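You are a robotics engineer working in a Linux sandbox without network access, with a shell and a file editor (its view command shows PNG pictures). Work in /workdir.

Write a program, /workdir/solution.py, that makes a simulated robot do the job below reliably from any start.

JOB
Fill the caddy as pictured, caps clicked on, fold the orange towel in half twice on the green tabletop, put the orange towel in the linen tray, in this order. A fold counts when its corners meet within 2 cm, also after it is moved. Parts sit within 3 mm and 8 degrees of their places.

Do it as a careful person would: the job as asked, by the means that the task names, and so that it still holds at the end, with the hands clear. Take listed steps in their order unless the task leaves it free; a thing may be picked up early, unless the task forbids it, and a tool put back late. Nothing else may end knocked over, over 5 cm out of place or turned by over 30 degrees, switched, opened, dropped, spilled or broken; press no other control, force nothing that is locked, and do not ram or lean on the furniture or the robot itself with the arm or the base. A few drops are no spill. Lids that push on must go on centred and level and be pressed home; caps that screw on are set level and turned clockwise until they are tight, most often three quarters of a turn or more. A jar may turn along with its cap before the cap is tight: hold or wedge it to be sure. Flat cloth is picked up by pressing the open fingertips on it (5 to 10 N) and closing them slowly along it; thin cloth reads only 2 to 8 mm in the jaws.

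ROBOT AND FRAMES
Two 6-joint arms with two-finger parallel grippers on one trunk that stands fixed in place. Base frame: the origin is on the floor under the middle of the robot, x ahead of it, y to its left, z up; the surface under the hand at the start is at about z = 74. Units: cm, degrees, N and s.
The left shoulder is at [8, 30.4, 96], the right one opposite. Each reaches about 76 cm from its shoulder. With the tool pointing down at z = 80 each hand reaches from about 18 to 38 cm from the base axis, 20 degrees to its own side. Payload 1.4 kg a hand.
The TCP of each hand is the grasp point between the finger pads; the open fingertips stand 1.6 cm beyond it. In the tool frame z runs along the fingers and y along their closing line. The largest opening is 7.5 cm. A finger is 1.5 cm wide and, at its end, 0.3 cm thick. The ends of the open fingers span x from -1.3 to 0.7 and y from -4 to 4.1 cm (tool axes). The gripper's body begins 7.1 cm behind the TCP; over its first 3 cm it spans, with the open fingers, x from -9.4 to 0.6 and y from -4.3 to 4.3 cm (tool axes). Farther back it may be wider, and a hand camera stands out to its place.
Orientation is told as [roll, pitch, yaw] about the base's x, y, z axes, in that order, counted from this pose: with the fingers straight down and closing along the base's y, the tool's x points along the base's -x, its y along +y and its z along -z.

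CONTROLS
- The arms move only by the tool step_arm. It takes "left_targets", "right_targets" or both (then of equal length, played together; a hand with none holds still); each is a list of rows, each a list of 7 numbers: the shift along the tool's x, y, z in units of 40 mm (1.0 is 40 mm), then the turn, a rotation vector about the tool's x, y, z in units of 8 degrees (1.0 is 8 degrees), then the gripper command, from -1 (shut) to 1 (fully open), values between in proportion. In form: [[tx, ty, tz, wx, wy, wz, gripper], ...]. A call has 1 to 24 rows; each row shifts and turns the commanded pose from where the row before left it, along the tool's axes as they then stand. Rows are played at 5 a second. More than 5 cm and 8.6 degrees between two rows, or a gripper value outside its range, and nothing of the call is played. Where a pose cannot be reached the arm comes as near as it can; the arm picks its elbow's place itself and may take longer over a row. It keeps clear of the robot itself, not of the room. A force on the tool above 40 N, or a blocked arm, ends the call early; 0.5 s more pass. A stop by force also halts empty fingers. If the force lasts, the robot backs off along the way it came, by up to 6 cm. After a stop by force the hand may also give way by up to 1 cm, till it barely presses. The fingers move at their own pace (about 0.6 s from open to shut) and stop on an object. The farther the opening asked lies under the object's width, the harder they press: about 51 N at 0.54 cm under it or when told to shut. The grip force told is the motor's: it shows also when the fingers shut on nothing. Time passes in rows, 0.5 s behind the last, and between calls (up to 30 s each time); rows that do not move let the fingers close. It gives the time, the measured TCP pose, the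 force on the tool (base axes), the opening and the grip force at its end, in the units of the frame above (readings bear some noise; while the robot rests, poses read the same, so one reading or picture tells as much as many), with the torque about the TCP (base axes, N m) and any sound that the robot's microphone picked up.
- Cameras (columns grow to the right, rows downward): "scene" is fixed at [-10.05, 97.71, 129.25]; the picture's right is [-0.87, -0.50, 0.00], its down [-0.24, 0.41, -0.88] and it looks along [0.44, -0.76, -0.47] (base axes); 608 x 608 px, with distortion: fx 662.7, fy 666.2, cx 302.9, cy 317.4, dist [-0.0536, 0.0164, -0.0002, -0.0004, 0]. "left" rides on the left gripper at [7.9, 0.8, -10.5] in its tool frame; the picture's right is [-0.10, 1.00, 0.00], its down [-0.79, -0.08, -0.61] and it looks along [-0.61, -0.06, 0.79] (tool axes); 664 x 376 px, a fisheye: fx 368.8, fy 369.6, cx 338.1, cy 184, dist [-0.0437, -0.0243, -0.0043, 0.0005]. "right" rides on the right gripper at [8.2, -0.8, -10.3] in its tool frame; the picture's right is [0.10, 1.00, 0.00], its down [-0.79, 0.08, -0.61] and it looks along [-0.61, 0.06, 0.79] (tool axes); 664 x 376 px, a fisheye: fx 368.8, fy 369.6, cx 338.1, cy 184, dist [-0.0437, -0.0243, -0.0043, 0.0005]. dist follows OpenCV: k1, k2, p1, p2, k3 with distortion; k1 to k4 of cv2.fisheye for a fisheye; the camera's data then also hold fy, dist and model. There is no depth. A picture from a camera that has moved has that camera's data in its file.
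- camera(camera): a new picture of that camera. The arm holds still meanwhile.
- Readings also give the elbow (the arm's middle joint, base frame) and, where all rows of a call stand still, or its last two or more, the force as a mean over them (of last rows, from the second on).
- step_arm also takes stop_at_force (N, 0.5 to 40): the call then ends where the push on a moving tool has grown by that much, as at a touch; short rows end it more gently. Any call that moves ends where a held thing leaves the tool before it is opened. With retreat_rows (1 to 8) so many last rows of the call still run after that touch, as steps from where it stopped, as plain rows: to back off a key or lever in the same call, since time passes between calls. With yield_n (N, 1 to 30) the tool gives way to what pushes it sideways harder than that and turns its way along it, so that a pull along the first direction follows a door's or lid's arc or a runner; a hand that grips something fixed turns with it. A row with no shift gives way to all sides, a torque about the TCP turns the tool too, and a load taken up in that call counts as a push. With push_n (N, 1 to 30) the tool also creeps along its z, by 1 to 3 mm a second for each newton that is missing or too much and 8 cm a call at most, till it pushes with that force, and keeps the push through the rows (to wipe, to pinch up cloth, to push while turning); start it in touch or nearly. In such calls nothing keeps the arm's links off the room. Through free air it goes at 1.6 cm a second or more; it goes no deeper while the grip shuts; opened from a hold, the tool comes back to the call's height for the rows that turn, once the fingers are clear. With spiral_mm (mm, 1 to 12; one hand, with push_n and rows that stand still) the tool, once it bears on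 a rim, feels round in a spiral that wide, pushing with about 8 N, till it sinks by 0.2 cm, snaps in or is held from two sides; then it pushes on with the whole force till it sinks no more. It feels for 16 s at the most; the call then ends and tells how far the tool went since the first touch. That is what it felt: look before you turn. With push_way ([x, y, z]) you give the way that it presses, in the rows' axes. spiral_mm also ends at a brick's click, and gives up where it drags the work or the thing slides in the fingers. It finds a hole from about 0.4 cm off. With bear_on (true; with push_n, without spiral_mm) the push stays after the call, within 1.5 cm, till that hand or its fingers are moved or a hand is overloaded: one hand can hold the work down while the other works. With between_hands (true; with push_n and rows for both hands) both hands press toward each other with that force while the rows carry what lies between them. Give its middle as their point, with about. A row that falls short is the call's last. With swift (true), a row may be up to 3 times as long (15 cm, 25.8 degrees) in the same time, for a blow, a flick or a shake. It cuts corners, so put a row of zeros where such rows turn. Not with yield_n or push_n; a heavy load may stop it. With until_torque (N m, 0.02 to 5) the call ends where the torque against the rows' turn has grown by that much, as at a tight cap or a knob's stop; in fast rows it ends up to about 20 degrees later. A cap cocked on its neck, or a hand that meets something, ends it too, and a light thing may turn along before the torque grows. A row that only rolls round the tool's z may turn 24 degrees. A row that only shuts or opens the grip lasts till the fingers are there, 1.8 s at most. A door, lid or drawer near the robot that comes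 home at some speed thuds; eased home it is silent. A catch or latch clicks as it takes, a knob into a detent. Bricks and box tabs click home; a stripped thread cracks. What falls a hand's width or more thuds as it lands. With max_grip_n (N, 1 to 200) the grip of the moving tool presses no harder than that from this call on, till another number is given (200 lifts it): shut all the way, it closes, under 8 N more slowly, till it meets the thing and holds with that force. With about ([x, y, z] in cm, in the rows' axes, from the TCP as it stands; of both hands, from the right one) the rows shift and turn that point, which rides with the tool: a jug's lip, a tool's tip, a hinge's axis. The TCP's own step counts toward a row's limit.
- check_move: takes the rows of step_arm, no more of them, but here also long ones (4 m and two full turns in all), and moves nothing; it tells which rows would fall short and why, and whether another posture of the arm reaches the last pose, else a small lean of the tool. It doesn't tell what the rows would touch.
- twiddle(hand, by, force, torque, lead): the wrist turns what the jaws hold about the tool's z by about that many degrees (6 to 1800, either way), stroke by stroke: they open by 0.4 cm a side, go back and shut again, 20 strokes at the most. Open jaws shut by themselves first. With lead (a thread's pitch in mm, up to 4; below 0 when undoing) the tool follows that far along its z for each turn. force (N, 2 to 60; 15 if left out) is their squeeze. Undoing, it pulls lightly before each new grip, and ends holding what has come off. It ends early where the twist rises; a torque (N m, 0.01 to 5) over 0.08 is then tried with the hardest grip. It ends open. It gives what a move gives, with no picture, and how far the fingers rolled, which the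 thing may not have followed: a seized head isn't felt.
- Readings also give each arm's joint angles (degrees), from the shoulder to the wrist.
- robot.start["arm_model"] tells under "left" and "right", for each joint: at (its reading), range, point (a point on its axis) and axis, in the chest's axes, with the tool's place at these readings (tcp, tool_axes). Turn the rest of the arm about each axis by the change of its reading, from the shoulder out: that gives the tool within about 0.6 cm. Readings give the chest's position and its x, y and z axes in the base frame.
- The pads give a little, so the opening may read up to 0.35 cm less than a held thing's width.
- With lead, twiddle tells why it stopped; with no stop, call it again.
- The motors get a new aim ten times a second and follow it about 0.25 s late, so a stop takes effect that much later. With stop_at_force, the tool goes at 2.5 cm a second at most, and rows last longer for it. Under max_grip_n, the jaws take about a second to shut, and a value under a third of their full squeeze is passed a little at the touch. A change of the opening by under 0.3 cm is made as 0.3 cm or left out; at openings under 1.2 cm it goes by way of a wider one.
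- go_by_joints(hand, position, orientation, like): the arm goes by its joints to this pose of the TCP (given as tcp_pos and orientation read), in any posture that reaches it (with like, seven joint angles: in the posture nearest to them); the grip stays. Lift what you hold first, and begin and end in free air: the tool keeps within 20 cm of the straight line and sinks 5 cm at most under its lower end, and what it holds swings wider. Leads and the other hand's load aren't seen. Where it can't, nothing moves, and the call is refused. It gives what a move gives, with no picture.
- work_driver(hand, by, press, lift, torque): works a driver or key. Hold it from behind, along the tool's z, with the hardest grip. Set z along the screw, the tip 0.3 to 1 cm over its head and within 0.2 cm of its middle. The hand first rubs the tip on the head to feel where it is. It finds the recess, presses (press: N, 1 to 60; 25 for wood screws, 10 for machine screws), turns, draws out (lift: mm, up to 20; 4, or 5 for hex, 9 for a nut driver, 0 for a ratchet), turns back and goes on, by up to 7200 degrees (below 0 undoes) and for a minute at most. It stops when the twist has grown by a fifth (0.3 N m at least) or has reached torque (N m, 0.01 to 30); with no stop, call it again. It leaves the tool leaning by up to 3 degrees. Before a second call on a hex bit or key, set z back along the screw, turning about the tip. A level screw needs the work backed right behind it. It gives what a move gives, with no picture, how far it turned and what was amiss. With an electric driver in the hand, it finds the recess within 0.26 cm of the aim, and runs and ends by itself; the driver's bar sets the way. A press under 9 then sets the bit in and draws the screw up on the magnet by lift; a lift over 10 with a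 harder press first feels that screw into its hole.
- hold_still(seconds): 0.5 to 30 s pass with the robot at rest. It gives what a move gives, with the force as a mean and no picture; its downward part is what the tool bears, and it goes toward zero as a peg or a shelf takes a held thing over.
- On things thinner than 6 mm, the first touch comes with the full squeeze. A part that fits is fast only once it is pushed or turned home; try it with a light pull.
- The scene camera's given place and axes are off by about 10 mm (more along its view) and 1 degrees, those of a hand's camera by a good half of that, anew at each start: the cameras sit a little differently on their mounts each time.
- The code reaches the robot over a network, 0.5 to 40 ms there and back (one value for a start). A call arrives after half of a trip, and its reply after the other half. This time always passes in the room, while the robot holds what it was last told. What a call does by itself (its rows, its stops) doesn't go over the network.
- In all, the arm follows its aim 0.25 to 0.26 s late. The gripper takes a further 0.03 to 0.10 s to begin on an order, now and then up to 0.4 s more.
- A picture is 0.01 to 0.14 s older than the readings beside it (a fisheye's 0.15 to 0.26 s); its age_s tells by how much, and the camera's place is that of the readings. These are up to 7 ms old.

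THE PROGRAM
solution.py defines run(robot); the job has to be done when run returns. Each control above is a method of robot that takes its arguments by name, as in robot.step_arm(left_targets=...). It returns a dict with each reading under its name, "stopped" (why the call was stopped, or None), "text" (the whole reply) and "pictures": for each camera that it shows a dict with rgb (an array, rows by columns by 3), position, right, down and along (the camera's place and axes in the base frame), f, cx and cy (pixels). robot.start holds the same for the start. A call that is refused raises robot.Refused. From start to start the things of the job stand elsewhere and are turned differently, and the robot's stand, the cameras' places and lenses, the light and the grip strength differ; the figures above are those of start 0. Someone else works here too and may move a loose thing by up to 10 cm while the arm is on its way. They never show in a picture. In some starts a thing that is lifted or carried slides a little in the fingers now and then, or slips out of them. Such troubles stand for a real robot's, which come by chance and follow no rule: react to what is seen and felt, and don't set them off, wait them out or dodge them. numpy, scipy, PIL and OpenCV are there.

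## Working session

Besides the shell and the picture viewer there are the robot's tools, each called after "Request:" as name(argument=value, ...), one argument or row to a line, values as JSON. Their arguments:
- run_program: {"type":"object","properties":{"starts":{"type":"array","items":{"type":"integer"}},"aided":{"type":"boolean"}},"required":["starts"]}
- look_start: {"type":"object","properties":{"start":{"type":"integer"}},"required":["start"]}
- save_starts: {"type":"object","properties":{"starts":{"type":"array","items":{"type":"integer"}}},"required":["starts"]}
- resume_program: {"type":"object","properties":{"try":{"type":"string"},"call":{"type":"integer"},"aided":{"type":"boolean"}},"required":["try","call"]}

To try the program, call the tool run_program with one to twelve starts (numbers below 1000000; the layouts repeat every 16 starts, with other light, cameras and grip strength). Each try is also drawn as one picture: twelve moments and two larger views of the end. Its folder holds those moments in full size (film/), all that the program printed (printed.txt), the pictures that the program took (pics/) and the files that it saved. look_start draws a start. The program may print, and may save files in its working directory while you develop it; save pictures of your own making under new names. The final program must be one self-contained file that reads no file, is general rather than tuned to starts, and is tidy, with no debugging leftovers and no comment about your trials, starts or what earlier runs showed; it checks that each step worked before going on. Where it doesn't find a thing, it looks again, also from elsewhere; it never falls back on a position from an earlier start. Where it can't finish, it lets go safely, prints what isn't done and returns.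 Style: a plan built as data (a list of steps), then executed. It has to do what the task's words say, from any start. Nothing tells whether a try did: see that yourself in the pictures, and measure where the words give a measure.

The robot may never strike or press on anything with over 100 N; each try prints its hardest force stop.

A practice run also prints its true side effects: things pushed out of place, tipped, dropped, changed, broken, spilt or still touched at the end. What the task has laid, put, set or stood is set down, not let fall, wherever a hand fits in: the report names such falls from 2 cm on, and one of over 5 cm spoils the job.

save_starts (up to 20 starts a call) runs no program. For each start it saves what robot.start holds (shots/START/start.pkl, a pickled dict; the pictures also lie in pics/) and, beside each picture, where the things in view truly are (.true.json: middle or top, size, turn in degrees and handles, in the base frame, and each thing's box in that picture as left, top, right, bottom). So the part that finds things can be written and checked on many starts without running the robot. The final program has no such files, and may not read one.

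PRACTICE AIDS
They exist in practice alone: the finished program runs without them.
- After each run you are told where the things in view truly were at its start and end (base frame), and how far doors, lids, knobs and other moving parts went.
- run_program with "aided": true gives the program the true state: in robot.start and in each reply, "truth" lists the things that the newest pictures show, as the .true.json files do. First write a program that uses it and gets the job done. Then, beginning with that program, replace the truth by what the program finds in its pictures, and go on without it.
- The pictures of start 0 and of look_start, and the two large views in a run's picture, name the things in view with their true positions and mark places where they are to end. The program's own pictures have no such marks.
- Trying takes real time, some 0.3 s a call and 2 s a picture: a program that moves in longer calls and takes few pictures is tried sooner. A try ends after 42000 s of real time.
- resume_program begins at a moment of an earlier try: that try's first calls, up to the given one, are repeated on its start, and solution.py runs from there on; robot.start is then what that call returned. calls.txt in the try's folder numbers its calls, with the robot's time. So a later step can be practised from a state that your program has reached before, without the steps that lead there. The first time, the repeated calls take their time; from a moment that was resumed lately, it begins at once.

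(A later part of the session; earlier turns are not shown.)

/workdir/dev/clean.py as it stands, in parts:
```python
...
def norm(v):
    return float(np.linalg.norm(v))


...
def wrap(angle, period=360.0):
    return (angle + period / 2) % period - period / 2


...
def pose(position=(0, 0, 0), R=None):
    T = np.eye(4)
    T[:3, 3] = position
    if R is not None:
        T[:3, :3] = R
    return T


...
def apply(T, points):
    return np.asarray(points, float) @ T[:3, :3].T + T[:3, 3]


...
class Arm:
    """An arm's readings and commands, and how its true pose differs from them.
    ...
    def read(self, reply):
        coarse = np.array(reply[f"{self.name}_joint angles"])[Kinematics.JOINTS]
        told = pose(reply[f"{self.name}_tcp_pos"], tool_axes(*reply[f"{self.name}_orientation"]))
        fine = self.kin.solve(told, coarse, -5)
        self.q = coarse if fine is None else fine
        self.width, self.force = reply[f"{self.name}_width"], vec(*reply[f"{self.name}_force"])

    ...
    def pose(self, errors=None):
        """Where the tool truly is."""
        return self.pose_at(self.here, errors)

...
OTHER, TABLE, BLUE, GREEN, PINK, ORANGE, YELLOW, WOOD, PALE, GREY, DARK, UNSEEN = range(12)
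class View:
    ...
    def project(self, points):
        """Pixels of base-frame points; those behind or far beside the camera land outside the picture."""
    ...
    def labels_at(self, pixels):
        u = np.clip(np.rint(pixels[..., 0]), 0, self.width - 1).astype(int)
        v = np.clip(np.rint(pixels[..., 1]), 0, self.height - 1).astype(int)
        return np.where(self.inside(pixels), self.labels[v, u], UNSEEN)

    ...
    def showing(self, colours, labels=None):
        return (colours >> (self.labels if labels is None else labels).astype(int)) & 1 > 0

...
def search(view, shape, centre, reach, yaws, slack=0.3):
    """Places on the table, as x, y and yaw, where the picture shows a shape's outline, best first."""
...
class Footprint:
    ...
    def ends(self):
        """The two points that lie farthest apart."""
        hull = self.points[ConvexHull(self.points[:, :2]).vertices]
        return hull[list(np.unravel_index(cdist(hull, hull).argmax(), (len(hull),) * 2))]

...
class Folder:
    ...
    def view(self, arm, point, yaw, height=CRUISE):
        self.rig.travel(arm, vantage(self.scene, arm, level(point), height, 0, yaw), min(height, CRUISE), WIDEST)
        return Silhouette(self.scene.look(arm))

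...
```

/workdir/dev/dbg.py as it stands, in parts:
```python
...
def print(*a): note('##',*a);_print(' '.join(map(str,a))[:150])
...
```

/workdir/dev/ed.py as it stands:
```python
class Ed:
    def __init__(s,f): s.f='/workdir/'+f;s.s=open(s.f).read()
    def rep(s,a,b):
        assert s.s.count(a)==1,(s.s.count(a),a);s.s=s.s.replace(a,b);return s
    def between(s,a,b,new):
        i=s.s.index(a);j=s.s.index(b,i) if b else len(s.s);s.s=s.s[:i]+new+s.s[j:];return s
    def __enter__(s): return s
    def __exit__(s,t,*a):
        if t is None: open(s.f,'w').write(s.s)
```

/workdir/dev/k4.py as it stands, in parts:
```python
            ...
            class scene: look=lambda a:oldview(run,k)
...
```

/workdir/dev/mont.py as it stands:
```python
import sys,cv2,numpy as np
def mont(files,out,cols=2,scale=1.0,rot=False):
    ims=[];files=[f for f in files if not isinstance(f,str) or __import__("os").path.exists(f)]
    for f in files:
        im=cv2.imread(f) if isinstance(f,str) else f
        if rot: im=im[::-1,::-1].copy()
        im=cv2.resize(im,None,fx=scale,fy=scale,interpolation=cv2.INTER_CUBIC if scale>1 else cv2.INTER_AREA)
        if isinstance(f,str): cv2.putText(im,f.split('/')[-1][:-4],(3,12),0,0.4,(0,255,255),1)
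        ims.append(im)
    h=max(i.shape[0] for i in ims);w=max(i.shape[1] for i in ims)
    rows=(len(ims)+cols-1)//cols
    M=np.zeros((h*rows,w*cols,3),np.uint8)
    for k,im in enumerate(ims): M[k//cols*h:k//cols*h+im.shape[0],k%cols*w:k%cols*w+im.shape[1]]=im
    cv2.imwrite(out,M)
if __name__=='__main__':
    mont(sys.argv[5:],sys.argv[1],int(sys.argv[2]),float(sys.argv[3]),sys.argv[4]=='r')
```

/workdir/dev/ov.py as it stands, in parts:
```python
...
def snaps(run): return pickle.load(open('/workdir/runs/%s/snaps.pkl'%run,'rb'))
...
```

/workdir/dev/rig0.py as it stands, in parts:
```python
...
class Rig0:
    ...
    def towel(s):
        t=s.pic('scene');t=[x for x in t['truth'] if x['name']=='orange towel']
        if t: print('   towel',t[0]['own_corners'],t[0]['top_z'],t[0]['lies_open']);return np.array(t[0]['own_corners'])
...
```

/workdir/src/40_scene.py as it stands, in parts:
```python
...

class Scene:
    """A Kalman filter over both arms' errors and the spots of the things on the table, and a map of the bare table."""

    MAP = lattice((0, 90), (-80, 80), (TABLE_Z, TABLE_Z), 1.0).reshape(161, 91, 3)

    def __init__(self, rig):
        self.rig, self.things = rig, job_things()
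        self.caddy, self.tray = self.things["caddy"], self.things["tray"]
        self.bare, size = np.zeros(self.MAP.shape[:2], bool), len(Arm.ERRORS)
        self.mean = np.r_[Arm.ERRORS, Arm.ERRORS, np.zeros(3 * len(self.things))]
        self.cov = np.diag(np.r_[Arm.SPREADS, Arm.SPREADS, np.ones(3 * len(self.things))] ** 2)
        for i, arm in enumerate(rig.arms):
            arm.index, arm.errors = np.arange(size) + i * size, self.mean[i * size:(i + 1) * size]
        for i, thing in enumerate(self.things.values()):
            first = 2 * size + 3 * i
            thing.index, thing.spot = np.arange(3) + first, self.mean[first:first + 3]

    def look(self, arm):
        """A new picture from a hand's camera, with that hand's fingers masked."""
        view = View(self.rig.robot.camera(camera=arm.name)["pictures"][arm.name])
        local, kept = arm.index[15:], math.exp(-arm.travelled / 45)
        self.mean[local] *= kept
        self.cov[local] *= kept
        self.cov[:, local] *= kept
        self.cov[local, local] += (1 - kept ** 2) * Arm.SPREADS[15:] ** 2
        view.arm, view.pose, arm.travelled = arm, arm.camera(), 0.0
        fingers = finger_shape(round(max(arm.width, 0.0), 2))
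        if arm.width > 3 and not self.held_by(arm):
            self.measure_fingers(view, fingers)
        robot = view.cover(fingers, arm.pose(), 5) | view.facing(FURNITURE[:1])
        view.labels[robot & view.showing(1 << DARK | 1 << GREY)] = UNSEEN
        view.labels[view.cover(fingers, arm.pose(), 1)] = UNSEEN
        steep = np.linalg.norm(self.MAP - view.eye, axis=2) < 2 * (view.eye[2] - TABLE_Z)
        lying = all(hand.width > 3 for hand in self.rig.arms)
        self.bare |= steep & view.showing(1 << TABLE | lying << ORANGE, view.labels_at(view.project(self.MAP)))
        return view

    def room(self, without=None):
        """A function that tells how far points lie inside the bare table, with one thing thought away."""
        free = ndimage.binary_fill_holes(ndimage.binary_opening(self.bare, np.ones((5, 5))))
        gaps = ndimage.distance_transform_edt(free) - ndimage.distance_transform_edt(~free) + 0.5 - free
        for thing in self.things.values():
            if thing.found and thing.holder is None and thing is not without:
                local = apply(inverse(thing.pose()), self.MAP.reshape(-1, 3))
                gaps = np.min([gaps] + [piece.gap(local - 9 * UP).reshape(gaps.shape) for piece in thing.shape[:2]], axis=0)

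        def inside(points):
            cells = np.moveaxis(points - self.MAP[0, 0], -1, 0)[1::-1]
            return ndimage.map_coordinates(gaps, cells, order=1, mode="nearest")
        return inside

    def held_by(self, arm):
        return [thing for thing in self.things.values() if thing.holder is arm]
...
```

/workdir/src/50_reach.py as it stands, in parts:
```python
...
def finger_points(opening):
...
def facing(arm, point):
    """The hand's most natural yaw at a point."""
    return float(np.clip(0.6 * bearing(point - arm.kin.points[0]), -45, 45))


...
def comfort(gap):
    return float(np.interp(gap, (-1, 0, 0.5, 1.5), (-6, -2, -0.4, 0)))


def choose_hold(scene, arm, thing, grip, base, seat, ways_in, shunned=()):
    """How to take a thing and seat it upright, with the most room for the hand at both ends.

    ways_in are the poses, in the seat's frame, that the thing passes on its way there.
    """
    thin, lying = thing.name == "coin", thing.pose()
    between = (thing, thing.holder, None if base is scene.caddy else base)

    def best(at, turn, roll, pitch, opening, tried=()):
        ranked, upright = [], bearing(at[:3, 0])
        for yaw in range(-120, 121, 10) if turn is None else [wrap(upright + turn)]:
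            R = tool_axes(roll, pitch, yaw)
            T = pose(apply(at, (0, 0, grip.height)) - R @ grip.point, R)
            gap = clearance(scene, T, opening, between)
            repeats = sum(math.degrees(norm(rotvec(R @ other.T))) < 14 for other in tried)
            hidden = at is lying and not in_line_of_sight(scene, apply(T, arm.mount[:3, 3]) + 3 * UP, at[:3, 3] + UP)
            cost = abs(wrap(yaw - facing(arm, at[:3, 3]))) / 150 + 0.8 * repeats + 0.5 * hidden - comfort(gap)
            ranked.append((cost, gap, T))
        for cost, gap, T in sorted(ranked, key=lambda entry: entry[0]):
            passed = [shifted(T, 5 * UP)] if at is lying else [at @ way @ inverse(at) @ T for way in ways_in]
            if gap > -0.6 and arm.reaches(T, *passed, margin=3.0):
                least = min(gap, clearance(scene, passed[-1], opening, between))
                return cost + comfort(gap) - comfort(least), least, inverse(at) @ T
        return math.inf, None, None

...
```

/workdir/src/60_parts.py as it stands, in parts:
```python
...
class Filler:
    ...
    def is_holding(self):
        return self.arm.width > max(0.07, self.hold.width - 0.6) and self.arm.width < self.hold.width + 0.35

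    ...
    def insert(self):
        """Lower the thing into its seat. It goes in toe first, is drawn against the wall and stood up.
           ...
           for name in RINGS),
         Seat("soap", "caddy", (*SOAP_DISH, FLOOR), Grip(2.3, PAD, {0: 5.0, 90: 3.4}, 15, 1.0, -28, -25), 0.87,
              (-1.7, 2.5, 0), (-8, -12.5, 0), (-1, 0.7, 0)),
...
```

```bash
cd /workdir && python3 - <<'P'
import sys; sys.path.insert(0,'dev')
from ed import Ed
with Ed('src/40_scene.py') as e:
    e.rep('''and a map of the bare table."""''','''and maps of the table and the towel."""''')
    e.rep('''        self.bare, size = np.zeros(self.MAP.shape[:2], bool), len(Arm.ERRORS)
''','''        self.bare, self.cloth, size = np.zeros(self.MAP.shape[:2], bool), np.full(self.MAP.shape[:2], 0.4), len(Arm.ERRORS)
''')
    e.rep('''        lying = all(hand.width > 3 for hand in self.rig.arms)
        self.bare |= steep & view.showing(1 << TABLE | lying << ORANGE, view.labels_at(view.project(self.MAP)))
        return view
''','''        lying, shown = all(hand.width > 3 for hand in self.rig.arms), view.labels_at(view.project(self.MAP))
        plain = steep & view.showing(1 << TABLE | lying << ORANGE, shown)
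        self.bare |= plain
        self.cloth += 0.4 * plain * ((shown == ORANGE) - self.cloth)
        return view

    def reader(self, values):
        """A function that reads a map at points."""
        return lambda points: ndimage.map_coordinates(values, np.moveaxis(points - self.MAP[0, 0], -1, 0)[1::-1], order=1, mode="nearest")

    def off_towel(self):
        """A function that tells how far points lie outside the towel."""
        covered = ndimage.binary_opening(self.cloth > 0.6, np.ones((4, 4)))
        return self.reader(depth_in(~covered) if covered.any() else np.full(covered.shape, 99.0))
''')
    e.rep('''        free = ndimage.binary_fill_holes(ndimage.binary_opening(self.bare, np.ones((5, 5))))
        gaps = ndimage.distance_transform_edt(free) - ndimage.distance_transform_edt(~free) + 0.5 - free
''','''        gaps = depth_in(ndimage.binary_fill_holes(ndimage.binary_opening(self.bare, np.ones((5, 5)))))
''')
    e.rep('''
        def inside(points):
            cells = np.moveaxis(points - self.MAP[0, 0], -1, 0)[1::-1]
            return ndimage.map_coordinates(gaps, cells, order=1, mode="nearest")
        return inside
''','''        return self.reader(gaps)
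''')
    e.rep('''class Scene:
''','''def depth_in(region):
    """How far each cell of a map lies inside a region."""
    return ndimage.distance_transform_edt(region) - ndimage.distance_transform_edt(~region) + 0.5 - region


class Scene:
''')
with Ed('src/50_reach.py') as e:
    e.rep('''    thin, lying = thing.name == "coin", thing.pose()
''','''    thin, lying, off_towel = thing.name == "coin", thing.pose(), scene.off_towel()
''')
    e.rep('''            cost = abs(wrap(yaw - facing(arm, at[:3, 3]))) / 150 + 0.8 * repeats + 0.5 * hidden - comfort(gap)
''','''            snag = max(0.0, 3 - off_towel(apply(T, finger_points(round(opening, 1))[:40])).min()) if at is lying else 0.0
            cost = abs(wrap(yaw - facing(arm, at[:3, 3]))) / 150 + 0.8 * repeats + 0.5 * (hidden + snag) - comfort(gap)
''')
    e.rep('''with the most room for the hand at both ends.''','''with the most room for the hand at both ends and the fingers off the towel.''')
with Ed('src/60_parts.py') as e:
    e.rep("return self.arm.width > max(0.07, self.hold.width - 0.6) and self.arm.width < self.hold.width + 0.35","return max(0.07, self.hold.width - 0.6) < self.arm.width < self.hold.width + 0.14")
    e.rep("{0: 5.0, 90: 3.4}","{0: 5.0, 90: 3.5}")
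P
cat dev/res.py; grep -h "pinched" runs/08[1-9]*/log.txt | awk '{n=NF; if (($(n-2)>75||$(n-2)<-75) && $(n-1)==0) print $n}' | sort -n | uniq -c | tr '\n' ';'; grep -h took runs/0[5-8]*/log.txt | awk '{print $(3+($2~/^c/))}' | sort -n | uniq -c | tr -s ' ' | tr '\n' ';'
```

```text
def resumed(robot,runs):
    class F: start=pickle.load(open('/workdir/shots/0/start.pkl','rb'))
    rig=Rig(F);sc=Scene(rig);rig.robot=robot
    name,pic=next(iter((robot.start.get('pictures') or {0:{'position':0}}).items()))
    allsn=[(norm(vec(*s['pic']['position'])-pic['position']),run,i,s) for run,i in runs for s in [pickle.load(open('/workdir/runs/%s/snaps.pkl'%run,'rb'))[i]]]
    d,run,i,snap=min(allsn,key=lambda e:e[0]);note('resumed',run,i,d)
    n=len(snap['mean']);sc.mean[:n]=snap['mean'];sc.cov[:n,:n]=snap['cov']
    for a in rig.arms: vars(a).update(copy.deepcopy(snap['arms'][a.name]))
    for n,(h,o,pl,se) in snap['things'].items():
        t=sc.things[n];t.holder=None if h is None else sc.things.get(h) or getattr(rig,h);t.offset=o;t.placed=pl;t.seated=se
    if 'bare' in snap: sc.bare=np.unpackbits(snap['bare'])[:sc.bare.size].reshape(sc.bare.shape)>0
    return rig,sc,snap
      1 0.27;      3 0.28;      1 0.29;      4 0.3;      5 0.32;      2 0.34;      1 0.35;      3 0.36;      2 0.37;      2 0.38;      1 0.39;     12 0.4;      4 0.41;     18 0.42;      3 0.43;      5 0.44;      6 0.45;      3 0.47;      1 0.48;      1 0.49;      1 0.5;      1 0.56;      1 0.62;      1 0.64;      1 0.65;      1 0.76;      1 0.81; 1 out; 2 0.16; 3 0.17; 3 0.18; 2 0.19; 4 0.2; 8 0.21; 3 0.22; 1 0.24; 1 0.46; 1 0.65; 1 0.87; 6 0.9; 1 0.91; 3 0.93; 1 0.96; 1 2.13; 1 2.15; 2 2.16; 2 2.29; 2 2.3; 1 2.31; 4 2.32; 2 2.33; 4 2.34; 2 2.35; 1 2.38; 5 2.57; 12 2.58; 11 2.59; 16 2.6; 3 2.61; 9 2.62; 5 2.63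; 5 2.92; 4 2.93; 12 2.94; 7 2.95; 2 2.96; 1 3.34; 1 3.43; 2 3.44; 2 3.47; 1 3.48; 1 3.49; 1 3.61; 1 3.62; 16 3.63; 18 3.64; 20 3.65; 3 3.66; 3 3.67; 1 4.76; 3 4.77; 1 4.79; 1 4.8; 6 4.81; 1 4.83; 5 4.84; 1 4.86; 1 4.87; 1 4.9; 1 4.91; 3 4.92; 1 4.93; 1 4.94; 3 4.95; 7 4.96; 2 4.97; 2 6.3; 2 6.31; 2 6.32; 1 6.33; 1 27.4; 1 31.9; 1 43.1; 1 43.4; 1 45.3;
```

```bash
cd /workdir && cat > dev/n3.py <<'P'
"""corner pinch widths by face"""
exec(open('/workdir/dev/ov.py').read())
for f in sorted(glob.glob('runs/08[1-9]*/log.txt')+glob.glob('runs/09*/log.txt')+glob.glob('runs/1*/log.txt')):
    run=f.split('/')[1]
    if not os.path.getsize('runs/%s/snaps.pkl'%run): continue
    o=[]
    for l in open(f):
        if 'STEP fold the towel once' in l: o.append('FOLD')
        m=re.search(r'\[(\d+) c\d+\] pinched (left|right) \[(.*?)\] (-?\d+) (-?\d+) ([\d.]+)',l)
        if m and abs(int(m.group(4)))>70 and m.group(5)=='0':
            t=[t for t in snaps(run)[int(m.group(1))]['truth'] if t['name']=='orange towel']
            if not t: continue
            C=np.array(t[0]['own_corners']);p=np.array(m.group(3).split(),float);d=np.linalg.norm(C[:,:2]-p,axis=1);k=d.argmin()
            o.append('%s%d%s%s(z%.1f)'%(m.group(2)[0].upper(),k,'+' if (k%2==0)==(m.group(2)=='left') else '-',m.group(6)[1:],C[k,2]-74) if d[k]<6.5 else '?')
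    print(run,*o)
P
python3 dev/n3.py
```

```text
081_start64 L3-.4(z0.3) R1+.4(z0.5) L0+.42(z0.3) FOLD
081_start70 R1+.42(z0.3) L0+.39(z0.3) FOLD
082_start50
083_start64
084_start64
085_start50 L3-.42(z0.3)
086_start65 L0+.5(z0.2) R2-.48(z0.3) R2-.43(z4.4) R2-.41(z0.3) R1+.56(z0.3) L0+.43(z0.8) R2-.27(z1.0) R2-.41(z0.3) L3-.42(z0.3) FOLD
086_start67 R1+.37(z0.6) L0+.3(z0.3) FOLD
087_start68 L3-.47(z0.3) L3-.43(z0.3) R1+.4(z0.3) L0+.4(z0.3) FOLD
087_start74 L3-.29(z0.3) R1+.42(z1.4) R2-.49(z2.0) L3-.42(z0.3) R2-.81(z0.3) FOLD
088_start72 L0+.4(z0.3) R1+.45(z1.1) L3-.45(z0.3) R2-.42(z0.3) FOLD L1-.65(z2.3) L2+.3(z0.3) R3+.28(z1.1) L1-.4(z0.4) R0-.42(z0.3) FOLD ? L1-.38(z0.3) R3+.3(z0.8) L2+.47(z0.3) R3+.38(z0.3) L1-.42(z0.3) R0-.47(z0.4) FOLD L1-.62(z2.4) ? L1-.28(z0.7) L1-.42(z0.3) R3+.42(z1.0) FOLD
088_start75 L0+.76(z0.2) L0+.41(z0.3) R1+.42(z0.9) FOLD
089_start73 L0+.42(z0.3) R1+.44(z0.3) FOLD
089_start76 L0+.34(z0.3) R1+.42(z1.0) L3-.41(z0.3) R2-.34(z0.3) L0+.37(z0.5) R1+.44(z0.3) FOLD
089_start78 L3-.45(z0.3) R1+.42(z1.6) L0+.45(z0.3) R2-.4(z0.3) L3-.3(z0.3) R1+.28(z1.2) L0+.4(z0.3) R2-.42(z0.3) L3-.35(z0.3) FOLD R1+.42(z1.0) L0+.42(z0.3) FOLD
089_start79 L0+.64(z0.2) R2-.36(z0.3) L3-.36(z0.3) R1+.32(z0.3) L0+.44(z0.3) R2-.32(z0.3) L3-.4(z0.3) FOLD L0+.4(z0.3) ? L3-.32(z0.3) L3-.4(z0.3) R2-.32(z0.3) L0+.4(z0.3) R1+.32(z0.3) L3-.44(z0.3) R2-.36(z0.3) FOLD
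```

```bash
cd /workdir && wc -l src/*.py && cat src/80_towel.py
```

```text
   138 src/10_geometry.py
   350 src/20_arm.py
   310 src/30_vision.py
   104 src/35_things.py
   281 src/40_scene.py
   157 src/50_reach.py
   377 src/60_parts.py
   135 src/70_cloth.py
   138 src/75_hands.py
    50 src/78_bench.py
   489 src/80_towel.py
    62 src/90_plan.py
  2591 total
# ---------------------------------------------------------------- folding the towel

LENGTH, BREADTH = 49.5, 30.0
TRAY_WALL = 10.35

# How far inside the edge a corner and a folded end are pinched, and how far they reach beyond the fingers when let go.
CORNER_DEPTH, CORNER_INSET, CORNER_FLAP = 3.8, 1.5, 3.8
END_DEPTH, END_FLAP = 5.5, 5.7
TIP_DEPTHS = 3.6, 4.5, 6.0

# The widths between which the jaws hold a whole loop of one layer, and the flap of a loop that has slipped or is creased.
FULL_LOOP, SHORT_FLAP = (0.36, 0.58), 3.0

# The second fold pushes the inner layer out at the end that is moved. The first fold lays it back by about half of that.
ALLOWANCE = 1.55

# The hands' ways, as distances and heights: along a lane, over the folding bench, and from the tray's middle.
TRAILING = [(0.3, 38), (0, 59), (0, 54), (0.35, 45), (0.65, 31), (1, 9)]
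DOWN_AND_BACK = [(17, 26.8), (7, 22.8), (-1, 16.5), (-3, 12.5), (1, 10), (6, 7)]
INTO_TRAY = [(-22, 7.5), (-14, 9), (-7, 11), (-2, 12), (2, 9), (5, 6), (7.7, 3)]

OVERVIEW = {"left": [(30, 22, 98, 0, -70), (42, 8, 96, -10, 0), (25, 2, 96, 0, -20), (22, 24, 98, 5, 0)],
            "right": [(32, -8, 96, -5, 50), (38, -2, 93, -12, 30), (28, -30, 100, 5, -20), (32, -45, 95, 10, 0),
                      (24, -18, 98, 5, 20), (44, -24, 97, -15, 0), (30, -50, 100, 0, -35), (27, -42, 100, 8, 0)]}

# An end of the folded towel: its frame (a quarter of the towel's breadth from the crease, with x pointing out of the cloth),
# its breadth, and how far inside its corner the edge of an upper layer lies.
End = namedtuple("End", "frame breadth step")


class Folder:
    """Spreads the towel with both hands, folds it twice and lays it in the tray."""

    def __init__(self, rig, scene):
        self.rig, self.scene, self.hands = rig, scene, Hands(rig, scene)
        self.arms = self.left, self.right = rig.arms
        self.spreading = self.folding = self.lanes = self.middle = self.tray_was = None
        self.span, self.taken, self.poor_folds = 0.0, {arm: None for arm in self.arms}, 0

    # ---- looking

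    def survey(self):
        """Find the tray, the towel and the room to work in."""
        scene, seen = self.scene, []
        for arm in self.arms:
            for count, place in enumerate(OVERVIEW[arm.name]):
                if (count < 6 or not scene.tray.found) and arm.reaches(station(*place)):
                    self.rig.travel(arm, station(*place), 93.0, WIDEST)
                    view = scene.look(arm)
                    seen.append(Silhouette(view))
                    scene.update(view.copy())
            self.hands.stand_by(arm)
        self.middle = Footprint(seen).middle
        self.find_benches()

    def find_benches(self):
        scene, room = self.scene, self.scene.room(self.scene.things["coin holder"])
        self.spreading, self.folding = (find_bench(self.rig, room, patch) for patch in (SPREADING, FOLDING))
        self.lanes = {arm.name: find_lane(arm, room) for arm in self.arms}
        note("benches", [(T[:2, 3], round(bearing(T[:3, 0])), round(room(apply(T, covered(p))).min(), 1)) for T, p in ((self.spreading, SPREADING), (self.folding, FOLDING))], self.middle, scene.tray.spot)

    def needed(self):
        """Points of the table that the towel will pass over."""
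        heap = self.middle + 9 * np.array([heading(way) for way in range(0, 360, 30)])
        lanes = [np.linspace(*lane, 15) for lane in self.lanes.values()]
        return np.vstack([heap, *lanes, apply(self.spreading, covered(SPREADING)), apply(self.folding, covered(FOLDING))])

    def view(self, arm, point, yaw, height=CRUISE):
        self.rig.travel(arm, vantage(self.scene, arm, level(point), height, 0, yaw), min(height, CRUISE), WIDEST)
        return Silhouette(self.scene.look(arm))

    def footprint(self):
        """Look at the towel from several sides."""
        seen = []
        for arm, yaws in ((self.right, (10, 75)), (self.left, (-65,))):
            self.hands.stand_by(self.hands.other(arm))
            for yaw in yaws:
                seen.append(self.view(arm, self.middle, yaw, 94.0))
                self.middle = Footprint(seen).middle
        return Footprint(seen)

    def corner_near(self, arm, point, within, flaw=0.75, fits=lambda corner: True):
        """The plainest corner that a hand's camera shows near a point, or None."""
        corners = Silhouette(self.scene.look(arm)).corners()
        note("corners", arm.name, point[:2], [(c.point[:2].round(1).tolist(), round(float(c.flaw), 2), round(bearing(inward(c))), round(c.clear)) for c in corners if c.flaw < 1.5 and norm(c.point - level(point)) < within + 4])
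        corners = [c for c in corners if c.flaw < flaw and norm(c.point - level(point)) < within and fits(c)]
        return min(corners, key=lambda c: c.flaw + 0.3 * norm(c.point - level(point)) / within, default=None)

    def find_folded(self, length):
        """The frame of the folded towel, with x towards its open side. It has to be a rectangle of some length."""
        self.hands.stand_by(self.left)
        seen = []
        for yaw in (0, 35, -25):
            seen.append(self.view(self.right, self.middle - 3 * heading(yaw), yaw, 89 + length / 5))
            middle, along, size, filled = Footprint(seen).rectangle()
            note("rectangle", middle, along, size, filled)
            self.middle = middle
            if abs(size[0] - length - 0.5) < 3.5 and abs(size[1] - BREADTH / 2 - 1.5) < 3.5 and filled > 0.8:
                return on_table(*middle[:2], wrap(bearing(along) + 90, 180))
        raise Undone("the towel does not lie folded")

    # ---- holding

    def corner_pinch(self, arm, corner, edge):
        """The pinch that takes a corner over its first or second edge."""
        along = corner.edges[edge]
        into = (1 - 2 * edge) * cross(UP, along)
        point = corner.point + CORNER_DEPTH * into + CORNER_INSET * along
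        return self.hands.plan(arm, point, -into, CORNER_DEPTH + 1.2, [bearing(along)] if edge == (arm is self.right) else None, 0)

    def take_corner(self, arm, corner):
        """Pinch up a corner after a close look, if possible over the edge that runs towards the other hand."""
        best = int(arm is self.right)
        for edge in (best, 1 - best):
            pinch = self.corner_pinch(arm, corner, edge)
            if pinch is not None:
                self.hands.hover(arm, pinch, 2.5)
                corner = self.corner_near(arm, corner.point, 2.0, 0.9) or corner
                self.taken[arm] = corner if edge == best else None
                if self.hands.pinch(arm, self.corner_pinch(arm, corner, edge) or pinch):
                    return True
        return False

    def take_tip(self, arm, tip, out):
        """Pinch up as little as will hold of a part of the towel that sticks out some way. Returns whether the hand has it."""
        self.taken[arm] = None
        for depth in TIP_DEPTHS:
            pinch = self.hands.plan(arm, tip - depth * out, out, depth + 1.2, pitch=-5)
            if pinch is None:
                break
            self.hands.hover(arm, pinch, 4.0)
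            border = Silhouette(self.scene.look(arm)).border()
            border = border[np.linalg.norm(border - tip, axis=1) < 5]
            if len(border) == 0:
                raise Trouble("the towel has been moved")
            tip = border[border @ out > (border @ out).max() - 0.3].mean(axis=0)
            if self.hands.pinch(arm, self.hands.plan(arm, tip - depth * out, out, depth + 1.2, pitch=-5) or pinch):
                return True
        return False

    def take_end(self, arm, footprint, way):
        """Pinch the towel up where it reaches farthest some way."""
        room = self.scene.room()
        ends = [end for end in footprint.ends_towards(way) if room(end[None])[0] > 1.5]
        if not any(self.take_tip(arm, end, unit(footprint.outward(end) + way)) for end in ends[:8]):
            raise Trouble(f"the {arm.name} hand gets no hold of the towel")

    def held(self, bench, ahead, height, slack=0.0):
        """Both hands' poses with the towel between them, over a bench."""
        poses = {}
        for arm in self.arms:
            tip = apply(bench, (ahead, arm.side * (self.span - slack) / 2, height))
            yaw = bearing(bench[:3, 0]) - (90 * arm.side if self.taken[arm] else 0)
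            poses[arm] = hand_at(tip, within_twist(arm, tip, yaw))
        return poses

    def carry(self, stages, step=2.5, **options):
        self.hands.steer({arm: [stage[arm] for stage in stages] for arm in stages[0]}, step, **options)
        if not all(map(self.hands.holds, stages[0])):
            raise Trouble("the towel has left the fingers")

    def between_hands(self):
        return norm(tip_of(self.left) - tip_of(self.right))

    def stretch(self):
        """Lift the towel and draw the hands apart until it holds them back."""
        self.span = max(self.between_hands(), 24.0)
        self.carry([{arm: shifted(arm.pose(), 10 * UP) for arm in self.arms}, self.held(self.spreading, 2, 34)])
        while self.span - self.between_hands() < 1.2 and self.span < 60:
            self.span += 2.5
            self.carry([self.held(self.spreading, 2, 34)], rest=1)
        note("span", self.span, self.between_hands())
        self.span = self.between_hands() + 0.5

    def recover(self):
        """Leave the hands empty and high. What they hold is lowered onto the table first."""
        for arm in self.arms:
            if arm.adrift:
                self.rig.rise(arm, arm.pose()[2, 3] + 3)
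        holding = [arm for arm in self.arms if self.hands.holds(arm)]
        try:
            if len(holding) == 1:
                self.hands.stand_by(self.hands.other(holding[0]))
            if any(tip_of(arm)[2] > TABLE_Z + 5 for arm in holding):
                self.span, height = min(self.between_hands(), 30.0), tip_of(holding[0])[2] - TABLE_Z
                stages = self.held(self.spreading, -2, max(height, 15)), self.held(self.spreading, 12, 4)
                self.hands.steer({arm: [stage[arm] for stage in stages] for arm in holding})
        finally:
            self.rig.set_jaws(self.arms, 5.0, rest=3)
            for arm in self.arms:
                self.rig.rise(arm, CRUISE)

    # ---- spreading

    def trail(self, arm):
        """Let the towel hang from one hand, so that it untwists, and draw it out on the table, lowest corner first."""
        (start, end), stages = self.lanes[arm.name], []
        self.hands.stand_by(self.hands.other(arm))
        for share, height in TRAILING:
            tip = start + share * (end - start) + height * UP
            stages.append({arm: hand_at(tip, within_twist(arm, tip, -45 * arm.side))})
        lifted = {arm: shifted(arm.pose(), 14 * UP + 0.4 * (self.middle - level(tip_of(arm))))}
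        self.carry([lifted, *stages[:2]], 3.0, rest=12)
        shot("one hand")
        self.carry(stages[2:], 2.0, rest=1)
        self.middle = (start + end) / 2
        tell("trailed")

    def lay_out(self, hang):
        """Draw the hanging towel down onto the table, so that its free corners trail and lie flat."""
        bench, narrower = self.spreading, max(1.5, self.span - 40)
        self.carry([self.held(bench, -12, hang + 4, 1.5)], rest=6)
        shot("hang")
        self.carry([self.held(bench, -12, hang + 2, 1.5), self.held(bench, 6, hang - 4, 1.5),
                    self.held(bench, 15, hang - 12, 1 + narrower / 3), self.held(bench, 15, 4, narrower)], 2.0, rest=1)
        shot("laid")

    def release(self, arm):
        self.rig.set_jaws([arm], 5.0, rest=3)
        self.hands.steer({arm: [shifted(arm.pose(), 11 * UP)]}, opening=WIDEST)

    def trailing_corner(self, arm):
        """A plain corner that points back on a hand's side of the bench, or None."""
        bench = self.spreading
        for ahead, aside in ((-5, 20), (5, 15)):
            expected = apply(bench, (ahead, arm.side * aside, 0))
            self.rig.travel(arm, vantage(self.scene, arm, expected, CRUISE, 0, -30 * arm.side), 88.0, WIDEST)
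            corner = self.corner_near(arm, expected, 13.0, 1.1, lambda c: inward(c) @ bench[:3, 0] > -0.1)
            if corner:
                return corner
        return None

    def take_tail(self, arm, start, end):
        """Take the tail of the towel, which lies drawn out from one point towards another."""
        seen = [self.view(arm, start + share * (end - start), -yaw * arm.side) for share, yaw in ((0.35, 50), (0.2, 20))]
        self.take_end(arm, Footprint(seen), unit(start - end))

    def change_over(self, arm, clear=9.0, beyond=0.0):
        """Let go, and take the corner that trails on the hand's side, if it lies clear and far enough from the other hand."""
        self.release(arm)
        corner = self.trailing_corner(arm)
        if corner is None or corner.clear < clear or norm(corner.point - tip_of(self.hands.other(arm))) < beyond:
            return False
        return self.take_corner(arm, corner)

    def has_long_edge(self):
        """Whether the hands hold one layer each, taken at the two ends of a long edge that lay flat."""
        left, right = self.taken[self.left], self.taken[self.right]
        if left is None or right is None or max(arm.width for arm in self.arms) > FULL_LOOP[1]:
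            return False
        edge = right.point - left.point
        plain = max(left.flaw, right.flaw) < 0.62 and min(left.clear, right.clear) > 8
        straight = min(left.edges[0] @ unit(edge), -right.edges[1] @ unit(edge)) > 0.9
        return plain and straight and abs(norm(edge) - LENGTH) < 2.5 and abs(self.span + 1.7 - LENGTH) < 2.5

    def take_first(self):
        """Take the lying towel by its left end."""
        footprint = self.footprint()
        left_end, right_end = sorted(footprint.ends(), key=lambda end: -end[1])
        self.hands.stand_by(self.right)
        self.rig.travel(self.left, vantage(self.scene, self.left, left_end, 86.0, 0, -50), 88.0, WIDEST)
        corner = self.corner_near(self.left, left_end, 5.0, 1.2)
        if corner is None or not self.take_corner(self.left, corner):
            self.take_end(self.left, footprint, unit(unit(left_end - right_end) + vec(0, 0.3, 0)))

    def spread(self):
        """Get the two corners of a long edge into the hands.

        The lowest point of a hanging towel is a corner, so taking it in turns leads to a diagonal. When that is
        laid out, the other corners trail on two flaps, and changing over to the upper one gives a long edge.
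        From then on both hands change over, until they have a good hold of an edge that lay flat.
        """
        self.take_first()
        poor_holds = itertools.count(1)
        for _ in range(16):
            if not all(map(self.hands.holds, self.arms)):
                older = next(filter(self.hands.holds, self.arms))
                self.trail(older)
                self.take_tail(self.hands.other(older), *self.lanes[older.name])
            self.middle = apply(self.spreading, (8, 0, 0))
            self.stretch()
            if self.has_long_edge() and (min(arm.width for arm in self.arms) > FULL_LOOP[0] or next(poor_holds) > 2):
                return
            diagonal = self.span > LENGTH + 1.5
            self.lay_out(22.0 if diagonal else 25.0)
            if diagonal:
                if not self.change_over(self.right, 17.0):
                    self.take_tail(self.right, *apply(self.spreading, [(18, -29, 0), (6, 5, 0)]))
                    self.change_over(self.left)
            elif self.span < LENGTH - 8:
                self.release(older)
            elif self.change_over(older):
                self.change_over(self.hands.other(older), beyond=LENGTH - 7)
        raise Trouble("the towel will not spread")

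    # ---- the first fold

    def over(self, corners, short, height, slack=0.0):
        """The pinches from which the long edge would fall some way short of two corners on the table."""
        middle, along = sum(corners.values()) / 2, unit(corners[self.left] - corners[self.right])
        out, pinches = cross(along, UP), {}
        for arm in self.arms:
            flap = CORNER_FLAP if arm.width > FULL_LOOP[0] and not self.poor_folds else SHORT_FLAP
            point = middle - (flap + short) * out + (ALLOWANCE + arm.side * (self.span - slack) / 2) * along + height * UP
            pinches[arm] = Pinch(point, out, 6.0, within_twist(arm, point, bearing(-arm.side * along)), 0, 0)
        return pinches

    def carry_to(self, pinches, step):
        self.carry([{arm: Hands.pinching(pinch, 0.0) for arm, pinch in pinches.items()}], step, rest=2)

    def find_corners(self, expected, within):
        corners = {arm: self.corner_near(arm, expected[arm], within, 0.95) for arm in self.arms}
        if None in corners.values() or abs(norm(corners[self.left].point - corners[self.right].point) - LENGTH) > 2.5:
            return None
        return {arm: corner.point for arm, corner in corners.items()}

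    def lay_lower_half(self):
        """Lay the lower half of the hanging towel on the table, towards the robot. Returns its two corners."""
        bench = self.folding
        for sink in (0.0, 0.8, -0.8):
            self.carry([self.held(bench, 17, BREADTH)], hinged=True, rest=6)
            shot("hang")
            self.carry([self.held(bench, ahead, height - sink) for ahead, height in DOWN_AND_BACK], 1.5, hinged=True, rest=2)
            shot("back")
            corners = self.find_corners({arm: apply(bench, (BREADTH / 2, arm.side * LENGTH / 2, 0)) for arm in self.arms}, 6.0)
            if corners:
                return corners
            self.carry([self.held(bench, 6, 20)], hinged=True)
        raise Undone("the towel's corners do not lie flat")

    def fold_lengthwise(self):
        """Bring the held edge onto the other long edge."""
        if not all(map(self.hands.holds, self.arms)):
            raise Undone("the towel is not in the hands")
        self.middle = apply(self.folding, (BREADTH / 4, 0, 0))
        corners = self.lay_lower_half()
        self.carry_to(self.over(corners, 2.0, 3.5), 1.0)
        pinches = self.over(self.find_corners(corners, 2.0) or corners, 0.0, 1.9, 0.8 * (self.span - self.between_hands()))
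        self.carry_to(pinches, 0.7)
        tell("there")
        self.hands.let_go(pinches)
        shot("folded")

    # ---- the second fold

    def yaw_at(self, end):
        """The way to the open side of the folded towel, from the frame of an end."""
        return bearing(end[:3, 1] * (end[:3, 1] @ self.folding[:3, 0]))

    def astride(self, end, out, height, yaw=None):
        """The hand over the middle line of the folded towel, closing along it."""
        return hand_at(apply(end, (out, 0, height)), self.yaw_at(end) if yaw is None else yaw)

    def find_end(self, guess, within, layers=2, breadth=None):
        """An end of the folded towel near a guess at its frame, or None. With the breadth given, the crease need not show."""
        shown, side = Silhouette(self.scene.look(self.right), layers * CLOTH), np.sign(guess[:3, 1] @ self.folding[:3, 0])
        (x, y, _), (seam_x, seam_y, _) = ((apply(inverse(guess), points) * (1, side, 1) + (0, BREADTH / 4, 0)).T
                                          for points in (shown.border(), shown.seams()))
        across, near = x[(np.abs(x) < within) & (np.abs(y - 9) < 4.5)], np.abs(x + 4) < 2.5
        open_side = y[near & (np.abs(y - BREADTH / 2 - 0.5) < within + 1)]
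        crease = y[near & (np.abs(y) < within)] if breadth is None else open_side - breadth
        note("end", guess[:2, 3], [(len(v), np.percentile(v, (10, 50, 90))) for v in (across, open_side, crease) if len(v)])
        if min(len(across), len(open_side), len(crease)) < 8:
            return None
        across, open_side, crease = map(np.median, (across, open_side, crease))
        depths = np.minimum(across - seam_x, open_side - seam_y)[(seam_y > open_side - 3.3) & (seam_x > -15)]
        note("breadth", round(open_side - crease, 2), "step", round(depths.max(initial=0), 1))
        return End(guess @ pose((across, side * crease, 0)), open_side - crease, depths.max(initial=0))

    def inspect_end(self, guess, layers):
        """Find an end of the folded towel, and see that its edges meet. Each poor fold makes it less strict."""
        for back in (6.5, 10):
            above = shifted(self.astride(guess, -2.5, 9), -back * heading(self.yaw_at(guess)))
            self.rig.travel(self.right, leant_out(self.right, above, hinged=True), 86.0, WIDEST)
            end = self.find_end(guess, 3.5, layers)
            if end:
                excess = end.breadth - BREADTH / 2
                if max(-0.65 - excess, excess - 0.67 * layers, end.step - 2.5) < 0.6 * self.poor_folds:
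                    return end
                self.poor_folds += 1
                raise Undone("the towel's edges do not meet")
        raise Trouble("the towel has been moved")

    def take_middle_of(self, guess, layers):
        """Look at an end of the folded towel and pinch it up. Returns where it was."""
        arm, end = self.right, self.inspect_end(guess, layers).frame
        pinches = (self.hands.plan(arm, apply(end, (-END_DEPTH, 0, 0)), end[:3, 0], opening, [self.yaw_at(end)], 0, layers)
                   for opening in (WIDEST, 7.0, 6.5, 6.1))
        pinch = next(filter(None, pinches), None)
        if pinch is None:
            raise Undone("the hand has no room beside the towel")
        self.hands.steer({arm: [shifted(Hands.pinching(pinch, pinch.opening), 3.5 * UP)]}, opening=pinch.opening, rest=1)
        if not self.hands.pinch(arm, pinch):
            raise Trouble("the fingers missed the towel")
        return end

    def fold_across(self):
        """Lay the right end of the strip on its left end, crease on crease."""
        arm, strip = self.right, self.find_folded(LENGTH)
        goal, breadth, _ = self.inspect_end(strip @ pose((0, LENGTH / 2, 0), turn_z(90)), 2)
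        end = self.take_middle_of(strip @ pose((0, -LENGTH / 2, 0), turn_z(-90)), 2)
        self.carry([{arm: self.astride(end, *stage)} for stage in ((-10, 9), (-20, 16), (-31, 16.5))], 1.2, rest=2)
        for within, stages in ((4.0, [(-11, 12)]), (1.5, [(-7, 7), (-END_FLAP, 3.2)])):
            moved = self.find_end(goal, within, 2, breadth)
            goal = moved.frame if moved else goal
            self.carry([{arm: self.astride(goal, *stage)} for stage in stages], 1.1, rest=2)
            tell("on the way")
        self.hands.let_go({arm: Pinch(apply(goal, (-END_FLAP, 0, 3.0)), goal[:3, 0], 6.5, self.yaw_at(goal), 0, 0)})
        self.middle = apply(goal, (-LENGTH / 4, 0, 0))
        tell("across")
        pats = [self.astride(goal @ pose((0, aside, 0)), -2.2, height) for aside in (0, -5.5) for height in (6, 0.8, 0.8, 6)]
        self.rig.set_jaws([arm], 0.0, rest=2)
        self.hands.steer({arm: pats}, 1.0)
        shot("patted")
        self.inspect_end(goal, 3.4)

    # ---- into the tray

    def find_tray(self):
        arm, tray = self.right, self.scene.tray
        for turn in (0, 40, -40):
            middle = tray.pose()[:3, 3] if tray.found else vec(46, -45, TABLE_Z)
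            self.rig.travel(arm, vantage(self.scene, arm, middle, 94.0, -10, facing(arm, middle) + turn), 93.0, WIDEST)
            if self.scene.find(self.scene.look(arm), tray, 14.0):
                return on_table(*tray.spot[:2], wrap(tray.spot[2] + 45, 180) - 45)
        raise Trouble("the tray is not to be found")

    def wall_grips(self, places):
        """The hand's poses on a long wall of the tray, for as many of the tray's places in a row as one grip will reach."""
        ways = ((hand_at(apply(T, (0, side * TRAY_WALL, 2.0)), bearing(T[:3, 0]), 0, pitch) for T in places)
                for side in (1, -1) for pitch in range(0, -41, -5))
        return max((list(itertools.takewhile(lambda T: self.right.reaches(T, shifted(T, 4 * UP)), way)) for way in ways), key=len)

    def slide_tray(self, goal):
        """Take the tray by a long wall and slide it to a place. Returns where it then is."""
        arm = self.right
        for _ in range(5):
            tray = self.find_tray()
            note("tray", tray[:2, 3], bearing(tray[:3, 0]), goal[:2, 3], bearing(goal[:3, 0]), TRUTH.get("linen tray", {}).get("centre"))
            gap = difference(goal, tray)
            if norm(gap[:3]) < 1.5 and abs(gap[5]) < 0.07:
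                return tray
            places = [blend(tray, goal, share) for share in np.linspace(0, 1, 1 + steps_between(tray, goal, 1.2))]
            way = self.wall_grips(places)
            if len(way) < 2:
                break
            self.rig.travel(arm, way[0], 86.0, 3.5)
            self.rig.set_jaws([arm], 0.0, rest=4, max_grip_n=20)
            note("tray wall", arm.width, len(way), len(places))
            self.rig.play({arm: arm.along([shifted(T, 0.2 * UP) for T in way])}, rest=2)
            reached = places[len(way) - 1]
            self.scene.forget(self.scene.tray, (*reached[:2, 3], bearing(reached[:3, 0])), 0.5, 3.0)
            self.rig.set_jaws([arm], 2.0, rest=3)
            self.rig.rise(arm, 86.0)
        raise Trouble("the tray does not move")

    def make_room(self):
        """Slide the tray away to the right if it is near the towel's way."""
        tray = self.find_tray()
        self.tray_was = tray if self.tray_was is None else self.tray_was
        if TRAY[0].gap(apply(inverse(tray), self.needed())).min() < 5:
            room, wall = self.scene.room(self.scene.tray), apply(self.tray_was, lattice((-12, 12), (-TRAY_WALL,) * 2, (0, 0), 3))
            shift = next((far for far in (9, 7, 5) if np.median(room(wall - (0, far, 0))) > 0), 3)
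            self.slide_tray(shifted(self.tray_was, (0, -shift, 0)))
            self.view(self.right, apply(self.tray_was, (0, TRAY_WALL, 0)), 0, 96.0)
            self.find_benches()

    def put_back(self):
        if self.tray_was is not None:
            self.slide_tray(self.tray_was)

    def put_in_tray(self):
        """Turn the tray's end to the towel and draw the towel in over the rim, so that it never hangs and its layers stay put."""
        arm = self.right
        spine = self.find_folded(LENGTH / 2) @ pose((0, -LENGTH / 4, 0), turn_z(-90))
        tray = self.slide_tray(spine @ pose((22, 0, 0)))
        self.take_middle_of(spine, 3.4)
        tell("spine")
        self.carry([{arm: self.astride(tray, *stage)} for stage in INTO_TRAY], 1.0, rest=1)
        self.hands.let_go({arm: Pinch(apply(tray, (INTO_TRAY[-1][0], 0, 2.4)), tray[:3, 0], 5.5, self.yaw_at(tray), 0, 2)})
        shot("in tray")
        self.middle = tray[:3, 3]
        self.scene.tray.colours |= 1 << ORANGE

    def check_in_tray(self):
        lying = apply(inverse(self.scene.tray.pose()), Footprint([self.view(self.right, self.middle, 0, 96.0)]).points)
        note("lying", lying.min(axis=0), lying.max(axis=0))
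        if (np.abs(lying[:, :2]) < (17.5, 12.5)).all(axis=1).mean() < 0.95:
            raise Trouble("the towel hangs over the tray's rim")
```

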